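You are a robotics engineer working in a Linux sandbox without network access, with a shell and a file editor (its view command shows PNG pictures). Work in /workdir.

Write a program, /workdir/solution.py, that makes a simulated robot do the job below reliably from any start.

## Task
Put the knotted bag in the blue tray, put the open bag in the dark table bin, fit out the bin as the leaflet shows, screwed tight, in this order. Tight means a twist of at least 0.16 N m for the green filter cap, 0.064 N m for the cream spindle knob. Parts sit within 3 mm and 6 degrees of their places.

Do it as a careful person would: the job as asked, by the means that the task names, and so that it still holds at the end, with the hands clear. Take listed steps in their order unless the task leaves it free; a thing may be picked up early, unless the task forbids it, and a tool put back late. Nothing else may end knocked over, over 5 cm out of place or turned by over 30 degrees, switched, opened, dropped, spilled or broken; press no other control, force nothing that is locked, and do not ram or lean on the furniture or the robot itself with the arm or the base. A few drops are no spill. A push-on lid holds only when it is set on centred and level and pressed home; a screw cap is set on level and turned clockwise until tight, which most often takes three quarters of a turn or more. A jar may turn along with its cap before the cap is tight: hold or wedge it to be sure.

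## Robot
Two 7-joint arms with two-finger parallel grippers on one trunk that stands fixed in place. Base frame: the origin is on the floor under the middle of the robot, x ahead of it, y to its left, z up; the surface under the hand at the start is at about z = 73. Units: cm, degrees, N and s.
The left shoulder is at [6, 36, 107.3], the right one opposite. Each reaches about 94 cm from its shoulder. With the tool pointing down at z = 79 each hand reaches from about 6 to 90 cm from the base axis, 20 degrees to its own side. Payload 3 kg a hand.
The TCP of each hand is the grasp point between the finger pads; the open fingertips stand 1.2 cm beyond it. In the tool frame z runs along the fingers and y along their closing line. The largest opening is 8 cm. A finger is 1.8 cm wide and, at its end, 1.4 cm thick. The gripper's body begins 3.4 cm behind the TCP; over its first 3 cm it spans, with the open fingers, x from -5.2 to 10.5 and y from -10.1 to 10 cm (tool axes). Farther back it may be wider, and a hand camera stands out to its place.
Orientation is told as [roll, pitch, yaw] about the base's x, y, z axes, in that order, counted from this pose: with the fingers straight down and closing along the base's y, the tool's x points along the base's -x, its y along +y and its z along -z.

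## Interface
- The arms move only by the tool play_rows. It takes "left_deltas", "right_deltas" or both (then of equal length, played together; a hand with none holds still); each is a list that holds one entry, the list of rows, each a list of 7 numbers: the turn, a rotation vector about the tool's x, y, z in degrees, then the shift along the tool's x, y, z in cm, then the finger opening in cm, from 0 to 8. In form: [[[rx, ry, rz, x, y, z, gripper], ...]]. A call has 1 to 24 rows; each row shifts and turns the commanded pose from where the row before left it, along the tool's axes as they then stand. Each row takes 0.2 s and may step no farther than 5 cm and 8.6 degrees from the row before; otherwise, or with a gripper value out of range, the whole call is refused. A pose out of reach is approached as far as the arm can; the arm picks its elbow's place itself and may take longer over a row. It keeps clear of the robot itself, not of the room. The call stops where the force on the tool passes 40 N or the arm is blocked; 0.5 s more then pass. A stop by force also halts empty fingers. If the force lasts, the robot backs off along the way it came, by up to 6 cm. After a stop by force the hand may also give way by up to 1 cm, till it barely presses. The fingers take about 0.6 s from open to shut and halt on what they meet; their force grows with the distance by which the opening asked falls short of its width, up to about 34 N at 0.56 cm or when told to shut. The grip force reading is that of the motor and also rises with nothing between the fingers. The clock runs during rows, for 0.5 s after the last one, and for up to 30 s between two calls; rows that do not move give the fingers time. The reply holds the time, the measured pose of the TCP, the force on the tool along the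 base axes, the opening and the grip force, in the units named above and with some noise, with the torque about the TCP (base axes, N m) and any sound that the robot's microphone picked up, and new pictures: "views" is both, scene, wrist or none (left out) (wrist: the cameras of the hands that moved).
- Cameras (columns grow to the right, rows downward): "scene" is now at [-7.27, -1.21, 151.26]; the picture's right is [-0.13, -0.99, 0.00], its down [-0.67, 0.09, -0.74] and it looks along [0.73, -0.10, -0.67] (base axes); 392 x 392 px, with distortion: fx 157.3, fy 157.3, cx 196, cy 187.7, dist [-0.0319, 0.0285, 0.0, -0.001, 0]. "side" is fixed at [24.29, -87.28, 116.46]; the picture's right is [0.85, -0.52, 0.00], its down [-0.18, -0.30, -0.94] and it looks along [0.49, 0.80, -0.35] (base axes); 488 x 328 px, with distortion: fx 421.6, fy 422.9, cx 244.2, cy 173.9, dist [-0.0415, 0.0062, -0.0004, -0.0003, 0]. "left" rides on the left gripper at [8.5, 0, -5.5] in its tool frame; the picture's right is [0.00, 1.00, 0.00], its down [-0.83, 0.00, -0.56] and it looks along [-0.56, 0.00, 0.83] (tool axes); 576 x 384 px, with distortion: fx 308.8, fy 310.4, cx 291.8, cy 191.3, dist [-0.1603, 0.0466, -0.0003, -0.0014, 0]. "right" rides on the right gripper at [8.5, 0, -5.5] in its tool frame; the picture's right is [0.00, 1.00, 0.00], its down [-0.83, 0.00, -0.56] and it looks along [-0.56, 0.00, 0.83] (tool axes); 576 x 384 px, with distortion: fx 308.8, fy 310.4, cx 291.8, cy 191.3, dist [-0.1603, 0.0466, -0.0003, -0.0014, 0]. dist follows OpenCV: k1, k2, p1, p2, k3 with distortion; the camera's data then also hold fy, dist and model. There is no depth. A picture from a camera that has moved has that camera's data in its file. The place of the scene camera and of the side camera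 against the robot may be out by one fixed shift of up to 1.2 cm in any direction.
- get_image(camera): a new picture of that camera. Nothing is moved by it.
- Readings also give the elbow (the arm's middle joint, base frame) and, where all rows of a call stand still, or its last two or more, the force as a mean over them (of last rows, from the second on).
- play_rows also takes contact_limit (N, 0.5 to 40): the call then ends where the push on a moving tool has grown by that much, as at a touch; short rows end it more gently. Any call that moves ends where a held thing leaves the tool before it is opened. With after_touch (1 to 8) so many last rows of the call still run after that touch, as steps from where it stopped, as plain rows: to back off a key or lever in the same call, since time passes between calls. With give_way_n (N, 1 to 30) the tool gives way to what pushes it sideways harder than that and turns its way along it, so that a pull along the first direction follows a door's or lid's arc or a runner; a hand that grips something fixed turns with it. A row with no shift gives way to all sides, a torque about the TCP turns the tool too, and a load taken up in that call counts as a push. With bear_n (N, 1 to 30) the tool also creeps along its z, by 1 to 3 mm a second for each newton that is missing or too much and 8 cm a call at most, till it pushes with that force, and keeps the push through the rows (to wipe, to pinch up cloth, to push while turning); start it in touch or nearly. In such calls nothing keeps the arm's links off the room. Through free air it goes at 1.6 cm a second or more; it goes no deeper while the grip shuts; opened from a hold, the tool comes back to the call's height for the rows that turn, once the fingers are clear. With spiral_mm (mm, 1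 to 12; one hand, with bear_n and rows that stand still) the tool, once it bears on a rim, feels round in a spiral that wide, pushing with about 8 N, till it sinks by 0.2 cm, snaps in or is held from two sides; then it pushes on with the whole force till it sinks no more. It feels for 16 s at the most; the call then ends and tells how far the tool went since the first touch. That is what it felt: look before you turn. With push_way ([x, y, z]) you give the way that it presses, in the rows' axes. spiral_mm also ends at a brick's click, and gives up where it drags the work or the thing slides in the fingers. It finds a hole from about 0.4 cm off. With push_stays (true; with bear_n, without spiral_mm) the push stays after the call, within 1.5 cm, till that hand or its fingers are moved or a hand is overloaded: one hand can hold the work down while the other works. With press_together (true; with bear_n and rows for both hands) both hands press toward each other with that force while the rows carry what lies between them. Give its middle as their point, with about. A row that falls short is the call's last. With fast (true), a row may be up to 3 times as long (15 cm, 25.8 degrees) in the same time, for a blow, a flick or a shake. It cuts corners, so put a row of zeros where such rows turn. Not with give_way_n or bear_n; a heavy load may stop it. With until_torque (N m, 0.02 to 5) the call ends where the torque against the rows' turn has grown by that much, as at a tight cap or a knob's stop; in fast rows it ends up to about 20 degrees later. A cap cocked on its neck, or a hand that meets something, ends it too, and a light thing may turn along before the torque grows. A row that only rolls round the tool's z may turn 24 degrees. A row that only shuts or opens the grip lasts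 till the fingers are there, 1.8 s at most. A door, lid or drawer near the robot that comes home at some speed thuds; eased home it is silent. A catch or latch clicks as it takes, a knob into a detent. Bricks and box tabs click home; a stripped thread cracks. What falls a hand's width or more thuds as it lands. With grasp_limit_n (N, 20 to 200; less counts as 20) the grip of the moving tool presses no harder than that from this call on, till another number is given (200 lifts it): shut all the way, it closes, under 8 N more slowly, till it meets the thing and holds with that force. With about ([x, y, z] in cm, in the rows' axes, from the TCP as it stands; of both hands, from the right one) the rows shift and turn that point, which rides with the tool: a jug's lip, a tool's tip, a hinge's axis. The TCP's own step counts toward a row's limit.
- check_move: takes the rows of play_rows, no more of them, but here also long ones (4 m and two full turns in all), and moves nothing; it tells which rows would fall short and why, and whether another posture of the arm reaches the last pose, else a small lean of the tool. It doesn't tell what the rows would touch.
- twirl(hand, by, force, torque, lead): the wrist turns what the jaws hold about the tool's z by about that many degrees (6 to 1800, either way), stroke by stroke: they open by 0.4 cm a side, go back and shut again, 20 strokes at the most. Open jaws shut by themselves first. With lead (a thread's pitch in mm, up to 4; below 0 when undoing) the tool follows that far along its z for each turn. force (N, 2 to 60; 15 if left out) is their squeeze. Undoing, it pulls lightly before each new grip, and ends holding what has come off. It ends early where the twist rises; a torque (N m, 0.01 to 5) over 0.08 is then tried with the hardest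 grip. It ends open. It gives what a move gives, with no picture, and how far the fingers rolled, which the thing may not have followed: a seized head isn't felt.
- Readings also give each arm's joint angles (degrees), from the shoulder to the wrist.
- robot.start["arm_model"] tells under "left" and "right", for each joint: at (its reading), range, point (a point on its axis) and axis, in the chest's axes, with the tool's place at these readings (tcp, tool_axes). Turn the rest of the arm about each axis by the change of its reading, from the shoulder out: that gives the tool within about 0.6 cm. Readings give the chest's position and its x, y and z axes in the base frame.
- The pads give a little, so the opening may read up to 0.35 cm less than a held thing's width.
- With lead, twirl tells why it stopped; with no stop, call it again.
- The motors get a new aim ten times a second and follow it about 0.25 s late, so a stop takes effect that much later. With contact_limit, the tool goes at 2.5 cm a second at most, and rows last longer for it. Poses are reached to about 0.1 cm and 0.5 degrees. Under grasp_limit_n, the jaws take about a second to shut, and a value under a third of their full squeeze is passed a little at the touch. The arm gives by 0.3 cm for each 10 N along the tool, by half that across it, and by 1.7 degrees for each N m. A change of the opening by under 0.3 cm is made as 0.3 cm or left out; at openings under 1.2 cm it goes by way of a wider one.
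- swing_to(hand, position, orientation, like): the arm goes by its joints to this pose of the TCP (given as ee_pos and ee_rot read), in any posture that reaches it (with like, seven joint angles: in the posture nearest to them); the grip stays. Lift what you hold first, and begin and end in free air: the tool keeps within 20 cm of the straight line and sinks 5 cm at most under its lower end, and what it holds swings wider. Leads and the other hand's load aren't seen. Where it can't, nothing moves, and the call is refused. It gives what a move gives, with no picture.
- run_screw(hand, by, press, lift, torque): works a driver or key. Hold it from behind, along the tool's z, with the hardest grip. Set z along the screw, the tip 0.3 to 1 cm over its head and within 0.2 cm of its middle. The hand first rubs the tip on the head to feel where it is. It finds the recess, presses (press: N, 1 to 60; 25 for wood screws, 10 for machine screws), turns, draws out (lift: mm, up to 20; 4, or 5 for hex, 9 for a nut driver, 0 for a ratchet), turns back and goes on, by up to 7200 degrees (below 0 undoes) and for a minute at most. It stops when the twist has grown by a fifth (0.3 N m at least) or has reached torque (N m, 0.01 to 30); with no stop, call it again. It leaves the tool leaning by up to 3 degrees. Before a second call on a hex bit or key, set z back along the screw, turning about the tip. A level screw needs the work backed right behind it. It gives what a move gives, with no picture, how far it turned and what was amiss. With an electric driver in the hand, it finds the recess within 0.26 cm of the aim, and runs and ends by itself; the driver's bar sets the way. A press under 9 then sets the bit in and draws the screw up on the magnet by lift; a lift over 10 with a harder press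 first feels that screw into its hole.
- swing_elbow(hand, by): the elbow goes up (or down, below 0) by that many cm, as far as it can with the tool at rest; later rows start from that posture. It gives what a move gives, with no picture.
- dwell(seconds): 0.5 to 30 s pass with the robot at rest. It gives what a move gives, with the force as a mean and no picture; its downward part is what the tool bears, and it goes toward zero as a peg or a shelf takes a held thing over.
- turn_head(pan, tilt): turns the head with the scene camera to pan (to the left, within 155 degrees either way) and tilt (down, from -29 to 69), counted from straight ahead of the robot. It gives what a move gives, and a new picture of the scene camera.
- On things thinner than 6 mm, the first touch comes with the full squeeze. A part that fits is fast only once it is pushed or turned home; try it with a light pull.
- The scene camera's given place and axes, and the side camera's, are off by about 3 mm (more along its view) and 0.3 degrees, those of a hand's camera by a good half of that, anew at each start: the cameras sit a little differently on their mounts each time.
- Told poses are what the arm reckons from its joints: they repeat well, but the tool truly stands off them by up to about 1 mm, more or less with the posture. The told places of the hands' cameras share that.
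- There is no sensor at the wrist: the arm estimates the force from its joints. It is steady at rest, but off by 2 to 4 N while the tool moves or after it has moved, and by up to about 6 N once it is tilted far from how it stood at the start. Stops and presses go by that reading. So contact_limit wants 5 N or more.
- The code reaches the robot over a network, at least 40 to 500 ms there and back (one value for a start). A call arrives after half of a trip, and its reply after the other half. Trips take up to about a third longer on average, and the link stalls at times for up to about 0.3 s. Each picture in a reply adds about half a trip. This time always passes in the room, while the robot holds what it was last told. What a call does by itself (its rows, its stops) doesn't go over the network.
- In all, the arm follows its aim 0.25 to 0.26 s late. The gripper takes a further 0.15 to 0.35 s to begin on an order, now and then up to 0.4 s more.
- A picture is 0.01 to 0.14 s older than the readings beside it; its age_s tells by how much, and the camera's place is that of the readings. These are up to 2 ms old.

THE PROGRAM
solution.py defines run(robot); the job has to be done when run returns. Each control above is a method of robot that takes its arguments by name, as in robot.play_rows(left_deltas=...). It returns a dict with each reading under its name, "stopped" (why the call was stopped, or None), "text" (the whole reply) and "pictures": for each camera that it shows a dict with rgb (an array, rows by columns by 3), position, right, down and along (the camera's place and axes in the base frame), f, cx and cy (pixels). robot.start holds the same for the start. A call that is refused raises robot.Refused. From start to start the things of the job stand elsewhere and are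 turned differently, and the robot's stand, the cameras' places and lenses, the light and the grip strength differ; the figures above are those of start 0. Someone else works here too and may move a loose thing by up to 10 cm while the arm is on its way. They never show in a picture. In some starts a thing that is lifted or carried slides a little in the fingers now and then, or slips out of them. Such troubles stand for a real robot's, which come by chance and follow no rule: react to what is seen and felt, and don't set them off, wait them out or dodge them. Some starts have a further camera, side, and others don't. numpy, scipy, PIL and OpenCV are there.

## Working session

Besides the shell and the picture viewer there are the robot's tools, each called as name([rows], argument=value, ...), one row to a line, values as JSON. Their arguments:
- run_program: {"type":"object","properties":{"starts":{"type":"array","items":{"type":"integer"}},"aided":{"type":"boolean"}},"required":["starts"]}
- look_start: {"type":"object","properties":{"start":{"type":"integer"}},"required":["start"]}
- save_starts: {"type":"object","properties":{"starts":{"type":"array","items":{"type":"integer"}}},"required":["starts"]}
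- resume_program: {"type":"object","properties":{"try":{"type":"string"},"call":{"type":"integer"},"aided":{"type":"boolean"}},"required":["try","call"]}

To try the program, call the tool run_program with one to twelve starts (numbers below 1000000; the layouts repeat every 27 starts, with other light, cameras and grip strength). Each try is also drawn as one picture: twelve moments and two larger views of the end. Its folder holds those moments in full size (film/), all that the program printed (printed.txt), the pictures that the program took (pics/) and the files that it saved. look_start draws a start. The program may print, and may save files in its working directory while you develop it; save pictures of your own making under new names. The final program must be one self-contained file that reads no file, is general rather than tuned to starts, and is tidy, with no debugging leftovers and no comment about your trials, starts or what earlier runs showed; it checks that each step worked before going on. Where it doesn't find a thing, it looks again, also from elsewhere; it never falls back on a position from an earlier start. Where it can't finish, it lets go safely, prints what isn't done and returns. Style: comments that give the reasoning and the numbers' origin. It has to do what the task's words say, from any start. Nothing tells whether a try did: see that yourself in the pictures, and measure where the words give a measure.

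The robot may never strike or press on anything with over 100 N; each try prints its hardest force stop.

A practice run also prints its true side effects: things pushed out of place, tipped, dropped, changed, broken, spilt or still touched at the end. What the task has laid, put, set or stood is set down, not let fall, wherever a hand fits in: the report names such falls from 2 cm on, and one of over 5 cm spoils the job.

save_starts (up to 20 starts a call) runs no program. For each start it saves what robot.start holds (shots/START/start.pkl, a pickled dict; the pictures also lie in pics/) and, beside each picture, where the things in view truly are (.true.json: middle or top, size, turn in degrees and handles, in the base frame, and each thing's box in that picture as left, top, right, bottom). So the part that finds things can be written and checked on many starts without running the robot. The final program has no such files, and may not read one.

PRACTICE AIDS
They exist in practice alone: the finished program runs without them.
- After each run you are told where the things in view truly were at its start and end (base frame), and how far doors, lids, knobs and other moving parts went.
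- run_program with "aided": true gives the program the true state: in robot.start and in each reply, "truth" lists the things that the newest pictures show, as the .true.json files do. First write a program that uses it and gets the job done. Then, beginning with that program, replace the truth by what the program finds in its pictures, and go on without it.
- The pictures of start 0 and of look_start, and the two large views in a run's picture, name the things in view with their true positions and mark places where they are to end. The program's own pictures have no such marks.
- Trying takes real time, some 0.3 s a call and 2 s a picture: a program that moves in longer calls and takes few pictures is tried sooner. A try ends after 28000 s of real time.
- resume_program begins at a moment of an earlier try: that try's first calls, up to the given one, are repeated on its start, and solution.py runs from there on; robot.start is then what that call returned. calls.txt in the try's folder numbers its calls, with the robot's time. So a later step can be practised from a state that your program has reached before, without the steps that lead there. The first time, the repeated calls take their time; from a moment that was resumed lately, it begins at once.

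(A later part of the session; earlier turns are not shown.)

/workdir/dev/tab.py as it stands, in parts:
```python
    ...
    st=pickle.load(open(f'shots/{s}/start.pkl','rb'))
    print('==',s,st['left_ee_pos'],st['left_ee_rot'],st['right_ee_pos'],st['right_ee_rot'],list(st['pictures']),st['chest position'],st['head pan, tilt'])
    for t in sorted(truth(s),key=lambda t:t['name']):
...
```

View /workdir/v/a.png

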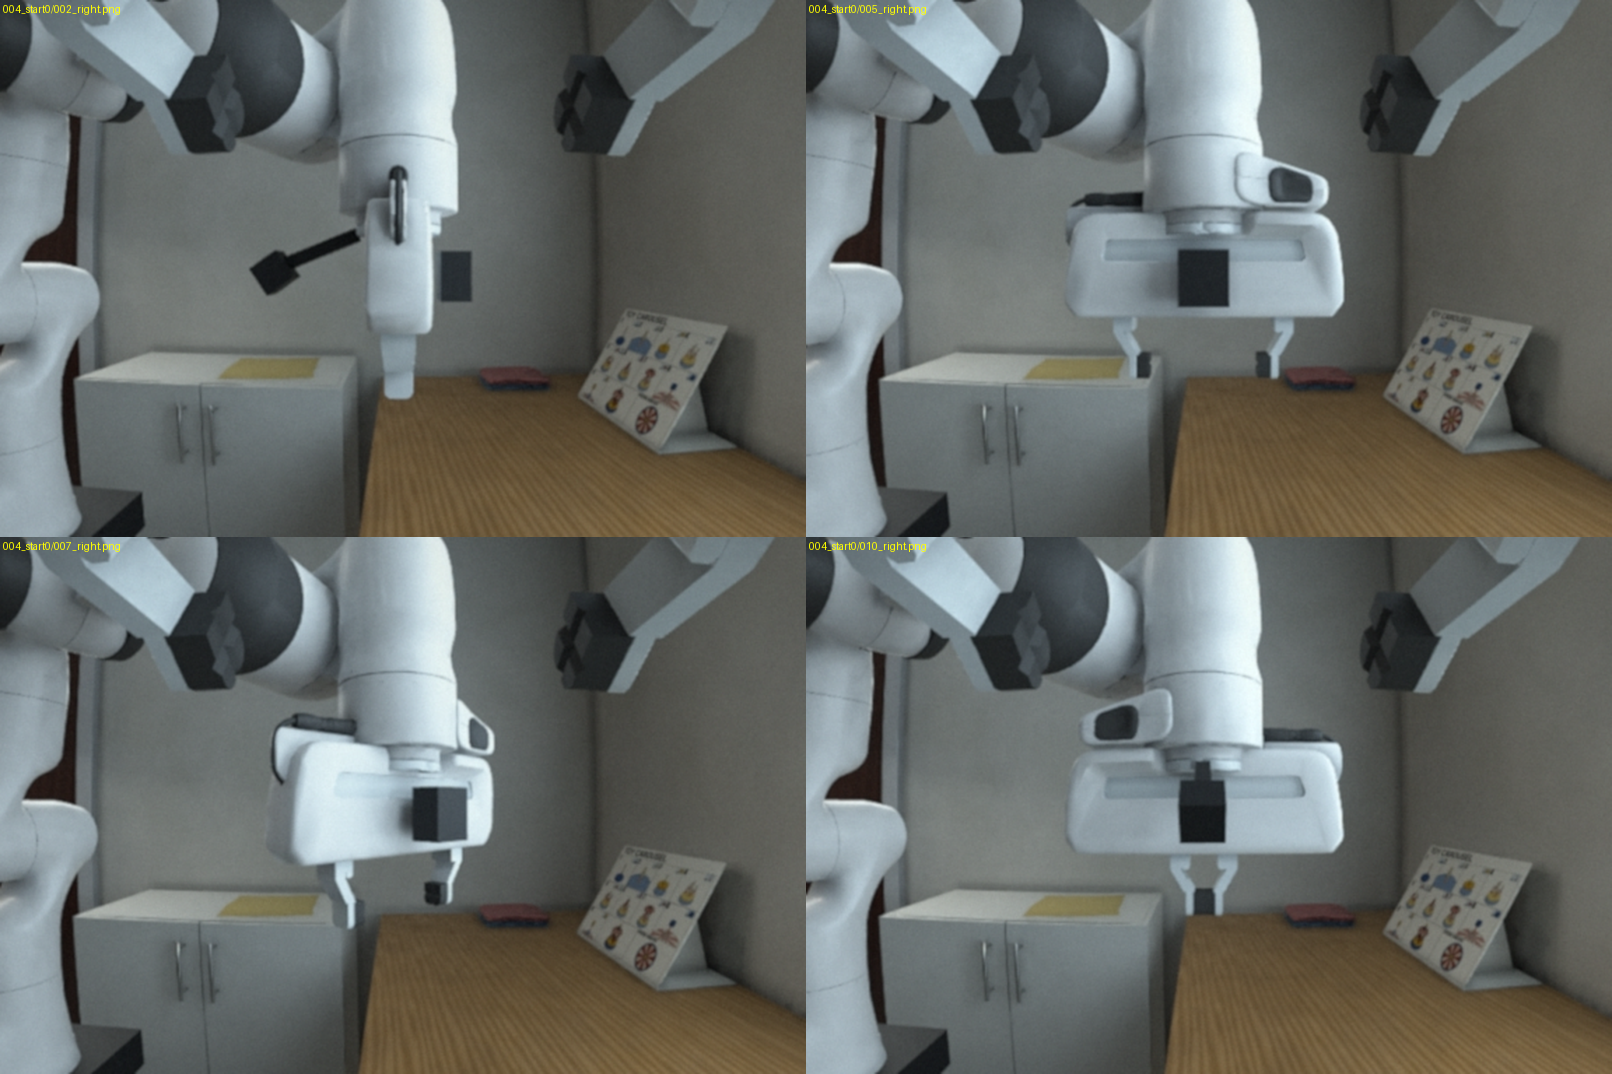

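View /workdir/v/b.png

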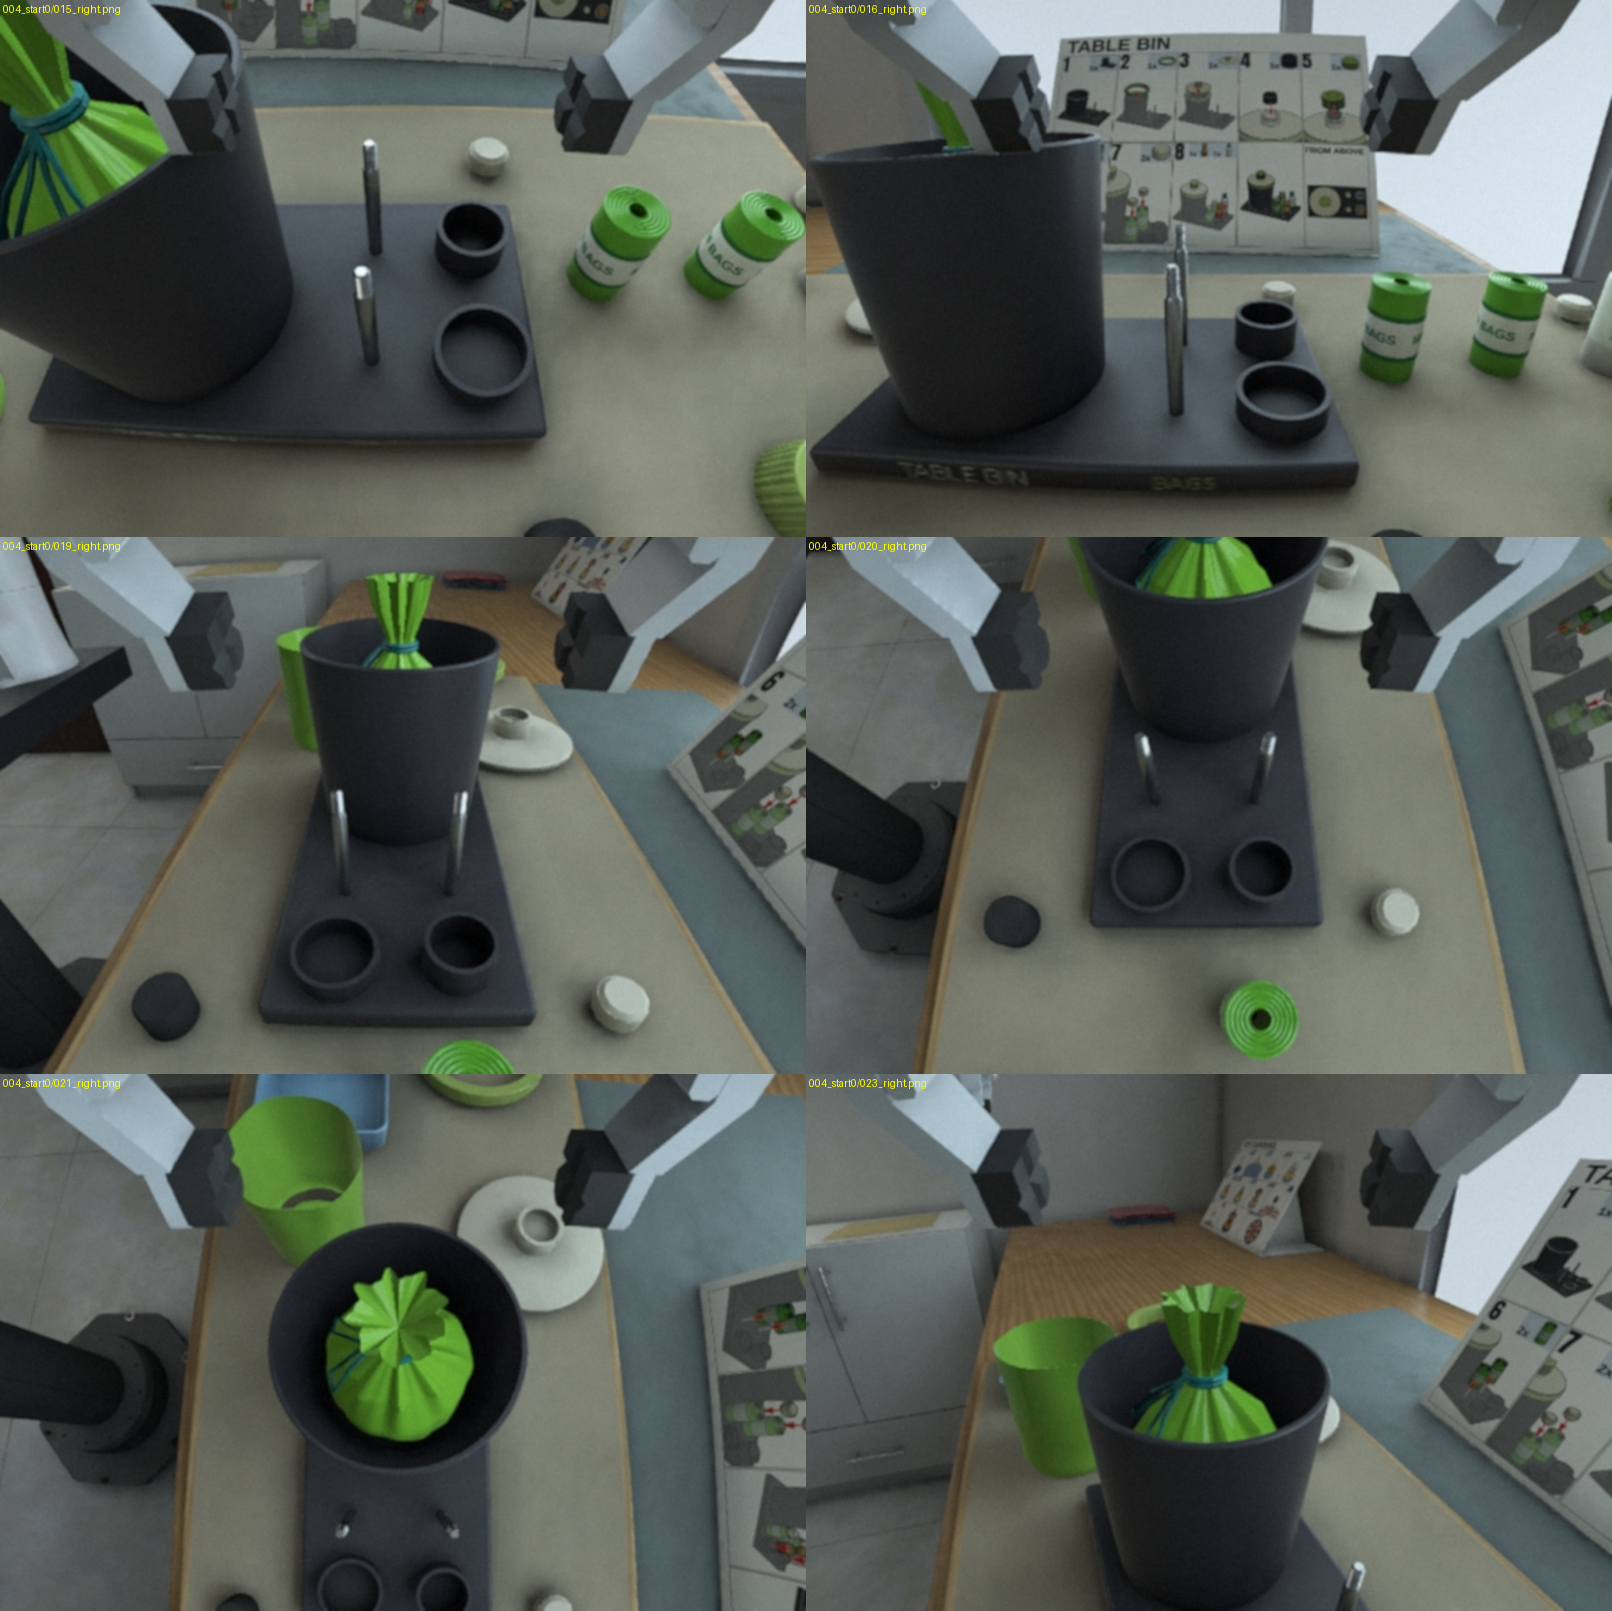

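View /workdir/v/c.png

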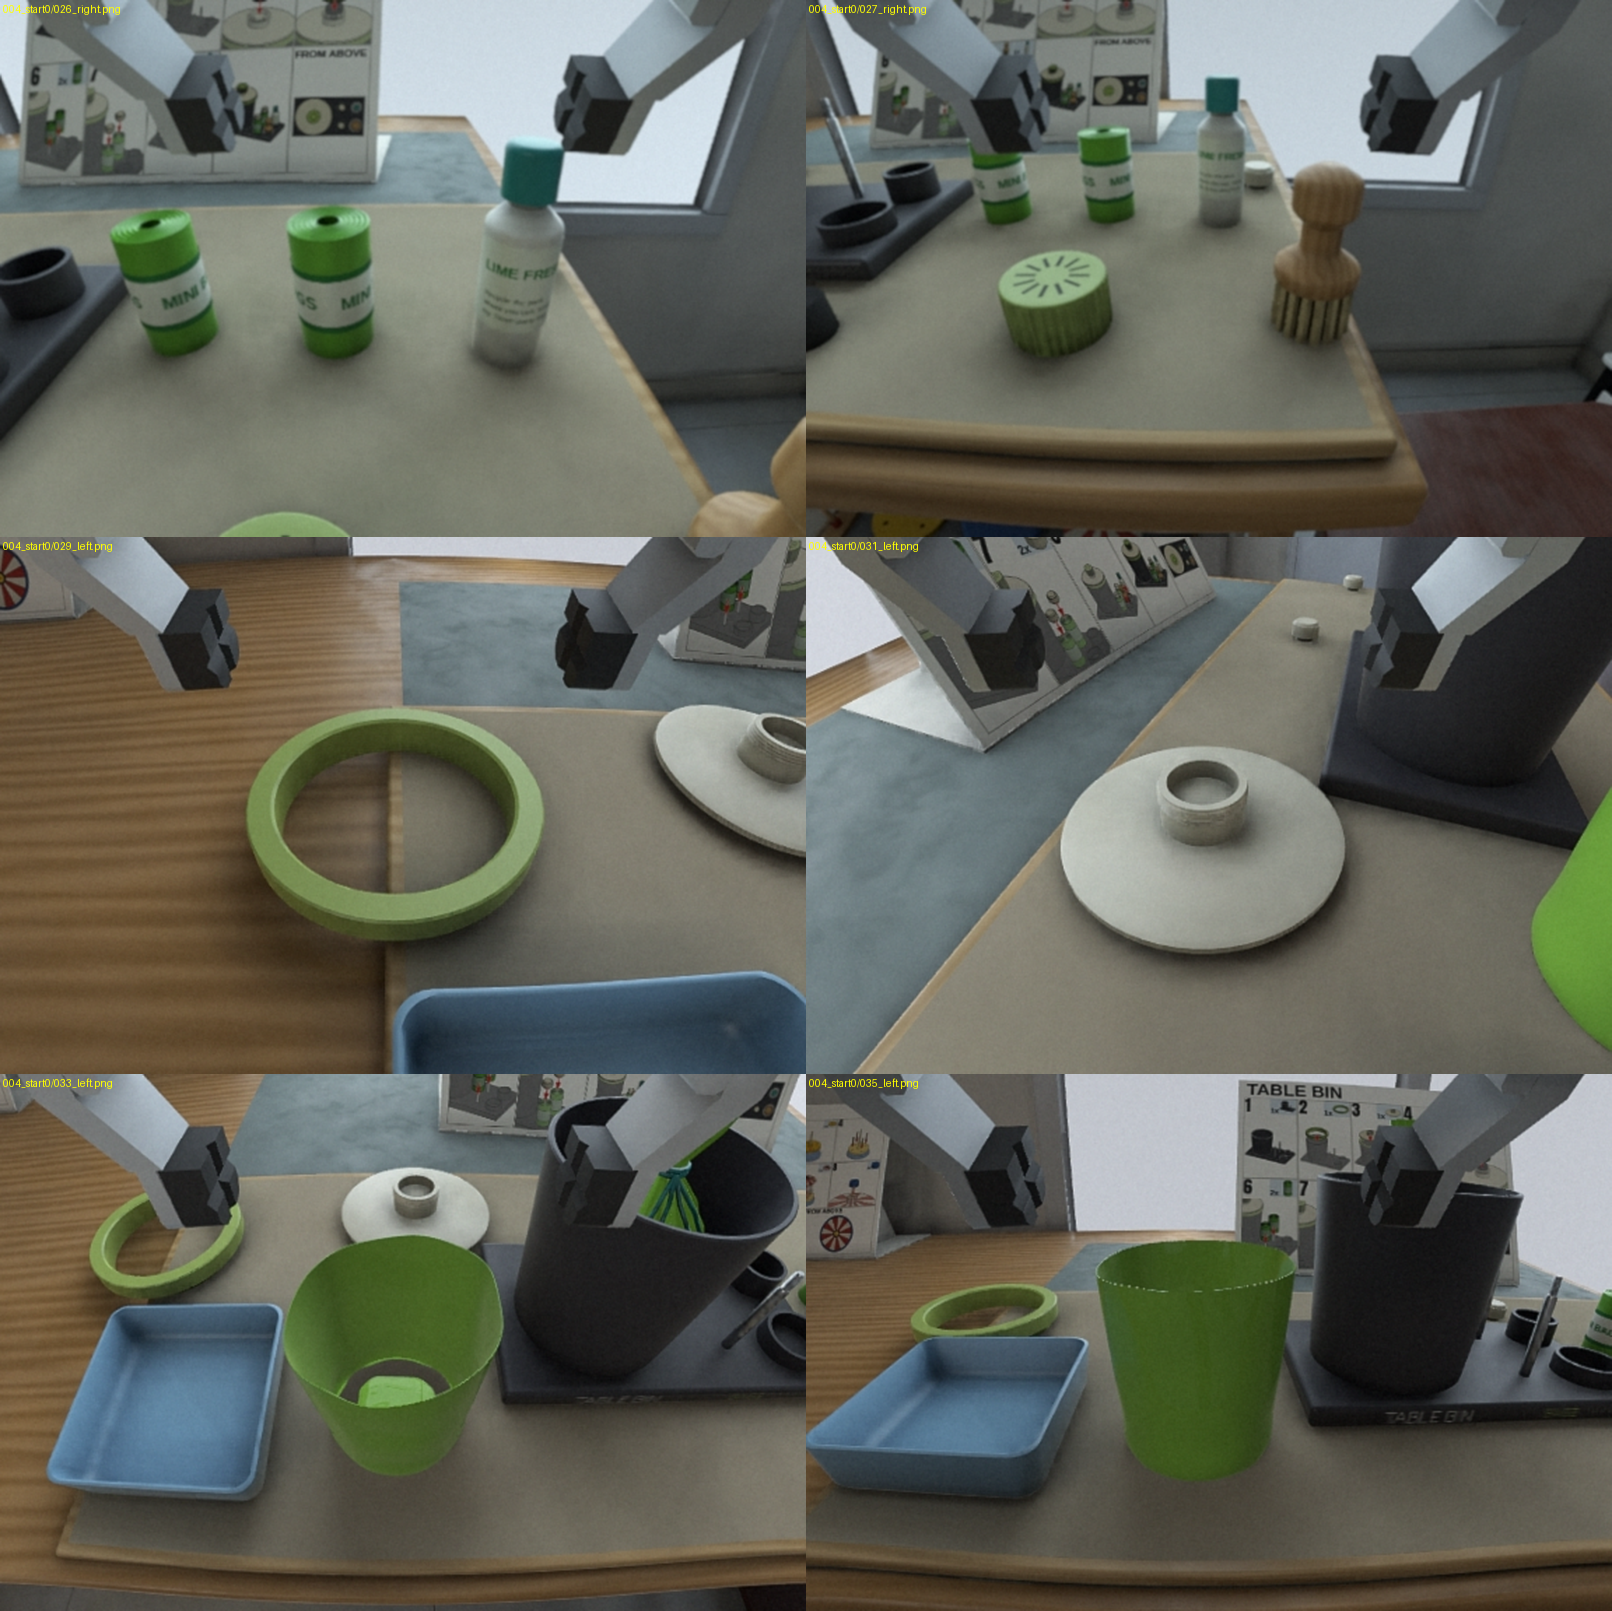

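```bash
cd /workdir; cat > dev/cam.py <<'E'
import numpy as np, cv2, json
class Cam:
    def __init__(s,d):
        s.rgb=d['rgb']; s.p=np.array(d['position'],float)
        R=np.array([d['right'],d['down'],d['along']],float)
        u,_,vt=np.linalg.svd(R); s.R=u@vt
        s.f=np.array([d['f'],d.get('fy',d['f'])]); s.c=np.array([d['cx'],d['cy']]); s.k=np.array(d.get('dist',[0]*5),float)
    def proj(s,P):
        q=(np.asarray(P,float)-s.p)@s.R.T
        x=q[...,0]/q[...,2];y=q[...,1]/q[...,2];r2=x*x+y*y
        k1,k2,p1,p2,k3=s.k
        g=1+r2*(k1+r2*(k2+r2*k3))
        return np.stack([x*g+2*p1*x*y+p2*(r2+2*x*x),y*g+p1*(r2+2*y*y)+2*p2*x*y],-1)*s.f+s.c
    def ray(s,uv):
        K=np.array([[s.f[0],0,s.c[0]],[0,s.f[1],s.c[1]],[0,0,1]])
        uv=np.asarray(uv,float)
        n=cv2.undistortPointsIter(uv.reshape(-1,1,2),K,s.k,None,None,(3,40,1e-9)).reshape(-1,2)
        d=np.c_[n,np.ones(len(n))]@s.R
        return (d/np.linalg.norm(d,axis=1)[:,None]).reshape(uv.shape[:-1]+(3,))
    def plane(s,uv,z):
        d=s.ray(uv); return s.p+d*((z-s.p[2])/d[...,2:3])
def load(f):
    d=json.load(open(f.replace('.png','.json'))); d['rgb']=cv2.imread(f)[:,:,::-1].copy(); return Cam(d)
def circ(c,r,n=90):
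    a=np.linspace(0,2*np.pi,n,endpoint=False); return np.array(c)+r*np.c_[np.cos(a),np.sin(a),0*a]
def crop(cam,centre,half,size,curves=(),gamma=1.0,dots=True):
    """upright (rotated 180) zoomed crop with projected points"""
    c=cam.proj(centre); sc=size/(2*half)
    M=np.array([[-sc,0,size/2+sc*c[0]],[0,-sc,size/2+sc*c[1]]])
    im=cv2.warpAffine(cam.rgb,M,(size,size),flags=cv2.INTER_CUBIC)
    im=(255*(im/255.)**gamma).astype(np.uint8)
    cols=[(255,0,0),(255,255,0),(0,255,255),(255,0,255),(0,0,255),(255,128,0)]
    for i,P in enumerate(curves):
        for u in cam.proj(P)@M[:,:2].T+M[:,2]:
            cv2.circle(im,(int(round(u[0])),int(round(u[1]))),1,cols[i%6],-1)
    return im
def save(f,ims,cols):
    while len(ims)%cols: ims.append(np.zeros_like(ims[0]))
    cv2.imwrite(f,np.vstack([np.hstack(ims[i:i+cols]) for i in range(0,len(ims),cols)])[:,:,::-1])
E
cat > /tmp/a.py <<'E'
import sys; sys.path.insert(0,'/workdir/dev')
from cam import *
for h in ('left','right'):
    def ed(s):
        g=cv2.imread(f'shots/{s}/pics/000_{h}.png',0).astype(np.float32); g=np.log(cv2.GaussianBlur(g,(0,0),1.2)+10)
        return np.hypot(cv2.Sobel(g,5,1,0),cv2.Sobel(g,5,0,1))
    E=[ed(s) for s in range(27)]
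    m=np.median(E,0); cv2.imwrite(f'v/med_{h}.png',cv2.resize(np.clip(m[250:]*255,0,255)[::-1,::-1],None,fx=2.5,fy=2.5))
    out=[]
    for s in range(27):
        o=[]
        for x0,x1 in((100,185),(400,480)):
            r=cv2.matchTemplate(E[s][262:358,x0-8:x1+8],m[270:350,x0:x1].astype(np.float32),cv2.TM_CCOEFF_NORMED)
            r=cv2.resize(r,None,fx=5,fy=5,interpolation=cv2.INTER_CUBIC)
            _,v,_,l=cv2.minMaxLoc(r); o+= [(l[0]-2)/5-8,(l[1]-2)/5-8]
        out.append(o)
    print(h,np.round(out[:9],1).tolist(),np.std(out,0))
cv2.imwrite('v/a.png',np.vstack([cv2.imread(f'v/med_{h}.png') for h in('left','right')]))
E
python3 /tmp/a.py
```

```text
left [[-1.6, 4.4, 2.8, 2.2], [1.6, -2.4, -0.6, -4.6], [3.4, 3.4, 5.2, 0.2], [-1.4, -0.6, -5.4, -2.2], [3.0, 1.4, 2.4, -1.0], [-4.8, 8.4, 1.2, 7.2], [6.4, 0.4, -0.2, -0.6], [-8.4, 8.4, -2.6, 6.4], [-6.2, 1.4, -1.8, 0.2]] [4.62515339 3.34527901 4.11634635 3.60548279]
right [[1.4, -1.8, -0.4, -0.6], [-3.2, -0.4, 4.6, -1.2], [3.6, 2.2, 0.8, 1.0], [-5.2, -3.4, -0.6, -2.2], [6.2, 1.6, -1.6, 1.6], [0.6, 1.6, -2.4, 1.4], [3.8, 0.4, 2.0, 1.4], [4.2, -2.4, -2.4, -2.4], [0.2, -4.4, -7.0, -3.6]] [3.88018073 3.15948286 3.77136711 3.20046293][ WARN:0@0.436] global loadsave.cpp:1063 imwrite_ Unsupported depth image for selected encoder is fallbacked to CV_8U.
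```

View /workdir/v/a.png

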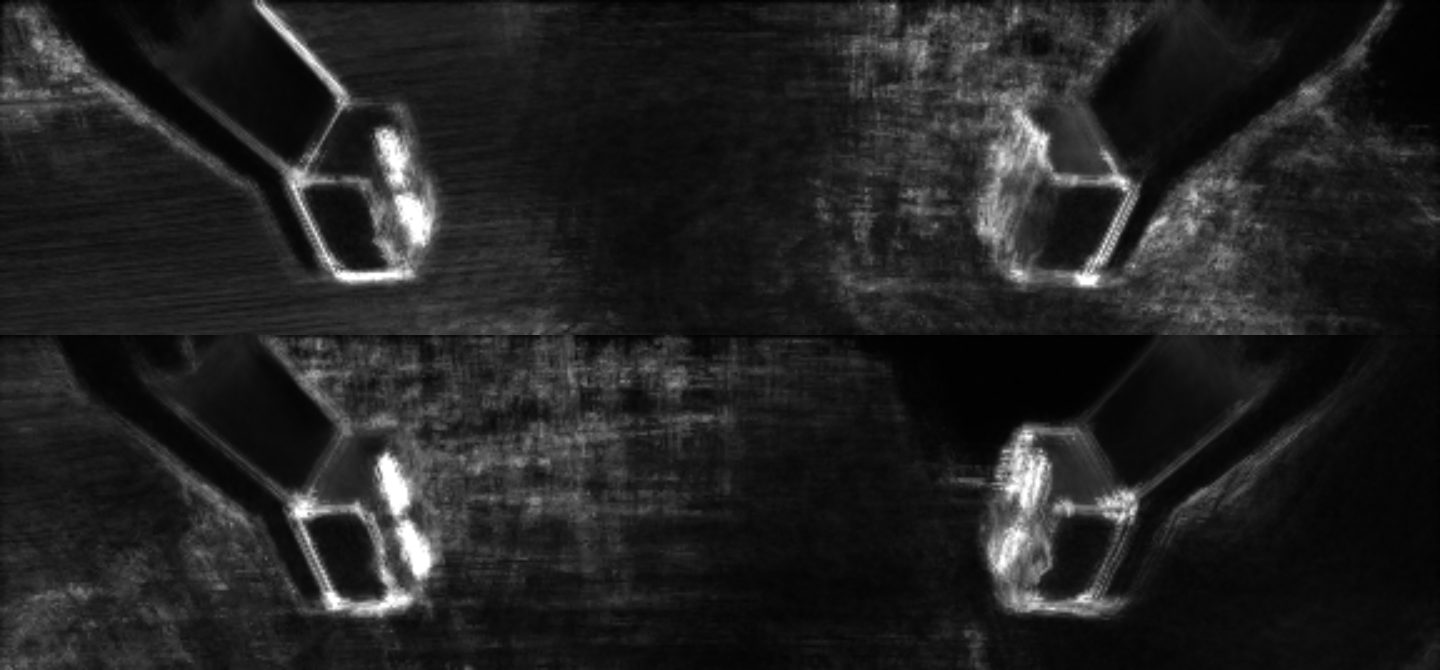

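```bash
cd /workdir; cat > dev/fit.py <<'E'
import numpy as np, cv2, copy
from cam import *
from scipy.spatial.transform import Rotation as Rot
def feat(cam):
    if not hasattr(cam,'F'): cam.F=np.sqrt(cv2.GaussianBlur(cam.rgb.astype(np.float32),(0,0),0.7)+0)*0+cv2.GaussianBlur(cam.rgb.astype(np.float32),(0,0),0.7)
    return cam.F
def moved(cam,e):
    c=copy.copy(cam); c.p=cam.p+np.array(e[:3])@cam.R; c.R=Rot.from_rotvec(e[3:6],degrees=True).as_matrix().T@cam.R; return c
def find_edges(cam,uv,n,w):
    F=feat(cam); t=np.arange(-w-1,w+1.01,0.25)
    tn=np.c_[-n[:,1],n[:,0]]
    pr=0
    for k in(-1,0,1):
        S=(uv[:,None]+k*tn[:,None]+t[None,:,None]*n[:,None]).astype(np.float32)
        pr=pr+cv2.remap(F,S[...,0],S[...,1],cv2.INTER_CUBIC,borderMode=cv2.BORDER_REPLICATE)/3
    g=np.linalg.norm(pr[:,4:]-pr[:,:-4],axis=2); tt=t[2:-2]
    i=g.argmax(1); ok=(i>0)&(i<g.shape[1]-1); i=np.clip(i,1,g.shape[1]-2); r=np.arange(len(i))
    a,b,c=g[r,i-1],g[r,i],g[r,i+1]
    d=tt[i]+0.25*0.5*(a-c)/np.minimum(a-2*b+c,-1e-6)
    ok&=(b>2.5)&(uv[:,0]>4)&(uv[:,0]<571)&(uv[:,1]>4)&(uv[:,1]<379)
    ok&=~((uv[:,1]>266)&(abs(uv[:,0]-290)>105))
    return d,ok,b
def fit(cams,model,x0,sig,ws=(5,3,2,1.5,1.5),verbose=True):
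    """model(P,i,cam)->(cam', pts, tangents); x0 dict"""
    K=list(x0); x=np.array([x0[k] for k in K],float); xi=x.copy(); sg=np.array([sig.get(k,1.0) for k in K])
    for c in cams: feat(c)
    def pr(x,tan=False):
        P=dict(zip(K,x)); U=[];N=[]
        for i,c in enumerate(cams):
            c2,p,t=model(P,i,c); u=c2.proj(p); U.append(u)
            if tan:
                d=c2.proj(p+0.01*t)-u; d/=np.linalg.norm(d,axis=1)[:,None]+1e-12; N.append(np.c_[-d[:,1],d[:,0]])
        return (U,N) if tan else np.vstack(U)
    for w in ws:
        U,N=pr(x,True); E=[find_edges(c,u,n,w) for c,u,n in zip(cams,U,N)]
        d=np.concatenate([e[0] for e in E]); ok=np.concatenate([e[1] for e in E]); U=np.vstack(U);N=np.vstack(N)
        J=np.stack([((pr(x+1e-3*np.eye(len(x))[j])-U)*N).sum(1)/1e-3 for j in range(len(x))],1)[ok]; d=d[ok]
        dx=np.zeros(len(x))
        for it in range(8):
            r=d-J@dx; W=1/(1+(r/(0.25*w))**2)**2/0.5**2
            H=J.T@(J*W[:,None])+np.diag(1/sg**2); dx=np.linalg.solve(H,J.T@(W*d)-(x-xi)/sg**2)
        x+=dx
    sd=np.sqrt(np.diag(np.linalg.inv(H)))
    if verbose: print('n',ok.sum(),len(ok),'mad',np.median(abs(r)).round(2),' '.join(f'{k}={v:.3f}({s:.2f})' for k,v,s,g in zip(K,x,sd,sg) if g>1e-3))
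    return dict(zip(K,x))
def arc(cam,c,r,side='all',n=60):
    a0=np.arctan2(cam.p[1]-c[1],cam.p[0]-c[0]); d=np.hypot(cam.p[1]-c[1],cam.p[0]-c[0]); h=np.arccos(min(r/d,0.99))
    a={'all':np.linspace(0,2*np.pi,n,endpoint=False),'near':a0+np.linspace(-h,h,n//2),'far':a0+np.linspace(h,2*np.pi-h,n//2)}[side]
    return np.array(c)+r*np.c_[np.cos(a),np.sin(a),0*a],np.c_[-np.sin(a),np.cos(a),0*a]
def line(a,b,n=20):
    a=np.array(a,float);b=np.array(b,float); return a+np.linspace(0.04,0.96,n)[:,None]*(b-a),np.tile((b-a)/np.linalg.norm(b-a),(n,1))
def sides(cam,c,r0,z0,r1,z1,n=10):
    a0=np.arctan2(cam.p[1]-c[1],cam.p[0]-c[0]); d=np.hypot(cam.p[1]-c[1],cam.p[0]-c[0])
    rc=r0+(r1-r0)*(cam.p[2]-z0)/(z1-z0); h=np.arccos(np.clip(rc/d,-1,1))
    return cat([line([c[0]+r0*np.cos(a),c[1]+r0*np.sin(a),z0],[c[0]+r1*np.cos(a),c[1]+r1*np.sin(a),z1],n) for a in(a0-h,a0+h)])
def cat(L): return np.vstack([l[0] for l in L]),np.vstack([l[1] for l in L])
def tri(obs):
    A=0;b=0
    for c,uv in obs:
        d=c.ray(uv);M=np.eye(3)-np.outer(d,d);A=A+M;b=b+M@c.p
    return np.linalg.solve(A,b)
E
cat > /tmp/a.py <<'E'
import sys; sys.path.insert(0,'/workdir/dev')
from fit import *
C={k:load(f'runs/004_start0/pics/0{k}_right.png') for k in (15,16,19,20,21,23,26,27)}
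U=lambda X,Y:(575.5-X/1.4,383.5-Y/1.4)
o=np.array([73.1,-12,73.9])
print(tri([(C[15],U(362,270)),(C[16],U(366,265)),(C[19],U(338,256))])-o, tri([(C[15],U(370,142)),(C[16],U(375,226)),(C[19],U(461,257))])-o)
print(tri([(C[15],U(371,362)),(C[19],U(345,355))])-o,tri([(C[15],U(375,252)),(C[19],U(450,356))])-o)
print(tri([(C[15],U(482,351)),(C[19],U(334,414)),(C[20],U(344,335))])-o,tri([(C[15],U(471,228)),(C[19],U(460,405)),(C[20],U(455,334))])-o)
print(tri([(C[15],U(546,434)),(C[19],U(260,476)),(C[20],U(286,387))])-o)
E
python3 /tmp/a.py
```

```text
[-3.11727641 -4.71024713  9.4804716 ] [ 3.30597982 -4.76449167  9.51005385]
[-3.30717994 -4.6079232   1.79160862] [ 3.31407464 -4.60402937  1.75365189]
[-3.2874587  -9.83633213  2.97276715] [ 3.20923828 -9.91008242  3.86696626]
[ -6.87118509 -12.72075484   1.57471214]
```

```bash
cd /workdir; cat > /tmp/a.py <<'E'
import sys; sys.path.insert(0,'/workdir/dev')
from fit import *
ks=(15,16,19,20,21,23,26,27)
C=[load(f'runs/004_start0/pics/0{k}_right.png') for k in ks]
Z=73.9
def parts(P,i,c):
    k=ks[i]; o=np.array([P['ox'],P['oy'],Z]); L=[]
    if k in(15,16,19,20):
        for s in(-1,1):
            q=o+[s*P['sx'],P['sy'],0]
            L+=[sides(c,q,P['sr'],Z+2,P['sr'],Z+7.8,12),sides(c,q,P['tr'],Z+8.4,P['tr'],Z+9.3,4)]
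            a=arc(c,q+[0,0,P['tz']],P['tr']-.04,'far',12); L+=[(a[0][2:4],a[1][2:4])]
    if k in(15,16,19,20,27):
        L+=[arc(c,o+[P['bx'],P['by'],P['bz']],P['bri']),arc(c,o+[P['bx'],P['by'],P['bz']],P['bro'],'near'),arc(c,o+[P['cx'],P['cy'],P['cz']],P['cri']),arc(c,o+[P['cx'],P['cy'],P['cz']],P['cro'],'near')]
    if k in(19,21,23): L+=[arc(c,o+[0,5.5,P['rz']],P['rr'],'far',90)]
    if k==21:
        a=arc(c,o+[0,5.5,P['rz']],P['rr'],'near',90); L+=[a]
    if k in(15,16,19,23): L+=[sides(c,o+[0,5.5,0],P['r0'],Z+1.6,P['r1'],Z+14.6,30)]
    if k in(15,19,20):
        hx,hy,z=P['hx'],P['hy'],P['pz']
        L+=[line(o+[hx,-12.5,z],o+[hx,-2,z]),line(o+[hx,-hy,z],o+[-hx,-hy,z])] if k==15 else [line(o+[hx,-12.5,z],o+[hx,-2,z]),line(o+[-hx,-12.5,z],o+[-hx,-2,z])]
    for y,kk in((-18,(15,16,20,26)),(-26,(15,16,26,27))):
        if k in kk:
            q=o+[2.5,y,0]
            L+=[arc(c,q+[0,0,P['oz']],P['or']-.05,'far' if k!=20 else 'all',40)]
            if k!=20: L+=[sides(c,q,P['or'],Z+.2,P['or'],Z+1.5,4),sides(c,q,P['or'],Z+4.6,P['or'],Z+6,4)]
            if k in(15,20): L+=[arc(c,q+[0,0,P['oz']],P['oh'],'all',16)]
    if k==27:
        q=o+[-10.5,-26,0]; L+=[arc(c,q+[0,0,P['kz']],P['kr'])]
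    return L
def model(P,i,c):
    c=moved(c,[P[k] for k in('e0','e1','e2','a0','a1','a2')]); return (c,*cat(parts(P,i,c)))
x0=dict(e0=0,e1=0,e2=0,a0=0,a1=0,a2=0,ox=73.1,oy=-12,sx=3.3,sy=-4.7,sr=.4,tr=.3,tz=9.6,bx=-3.3,by=-10,bz=3.0,bri=2.1,bro=2.45,cx=3.3,cy=-10,cz=3.8,cri=1.7,cro=2.05,rz=14.6,rr=6.35,r0=5.5,r1=6.35,hx=7.15,hy=12.95,pz=1.55,oz=6.2,oh=.5,kz=2.7,kr=2.35)
x0['or']=1.75
sig={k:.3 for k in x0}; sig.update(e0=.12,e1=.12,e2=.12,a0=.12,a1=.12,a2=.12,ox=.1,oy=.1,oz=.03,rz=.05)
P=fit(C,model,x0,sig,ws=(4,4,3,3,2,2,1.5,1.5))
ims=[]
for i in(0,1,2,3):
    c=model(P,i,C[i])[0]; ims.append(crop(c,[73.1,-20,79],85,760,[p[0][::2] for p in parts(P,i,c)],0.6))
save('v/a.png',ims,2)
E
python3 /tmp/a.py
```

```text
n 1896 2112 mad 0.21 e0=-0.088(0.01) e1=-0.097(0.02) e2=-0.186(0.01) a0=-0.048(0.04) a1=0.107(0.02) a2=-0.059(0.01) ox=73.156(0.00) oy=-11.999(0.00) sx=3.314(0.01) sy=-4.707(0.01) sr=0.379(0.00) tr=0.343(0.01) tz=9.336(0.03) bx=-3.286(0.01) by=-10.003(0.01) bz=3.031(0.01) bri=2.043(0.00) bro=2.349(0.00) cx=3.313(0.01) cy=-10.003(0.01) cz=3.852(0.01) cri=1.630(0.00) cro=1.959(0.01) rz=14.611(0.01) rr=6.530(0.01) r0=5.792(0.01) r1=6.580(0.01) hx=7.221(0.02) hy=12.981(0.02) pz=1.357(0.04) oz=6.233(0.01) oh=0.454(0.01) kz=2.703(0.01) kr=2.481(0.01) or=1.710(0.00)
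```

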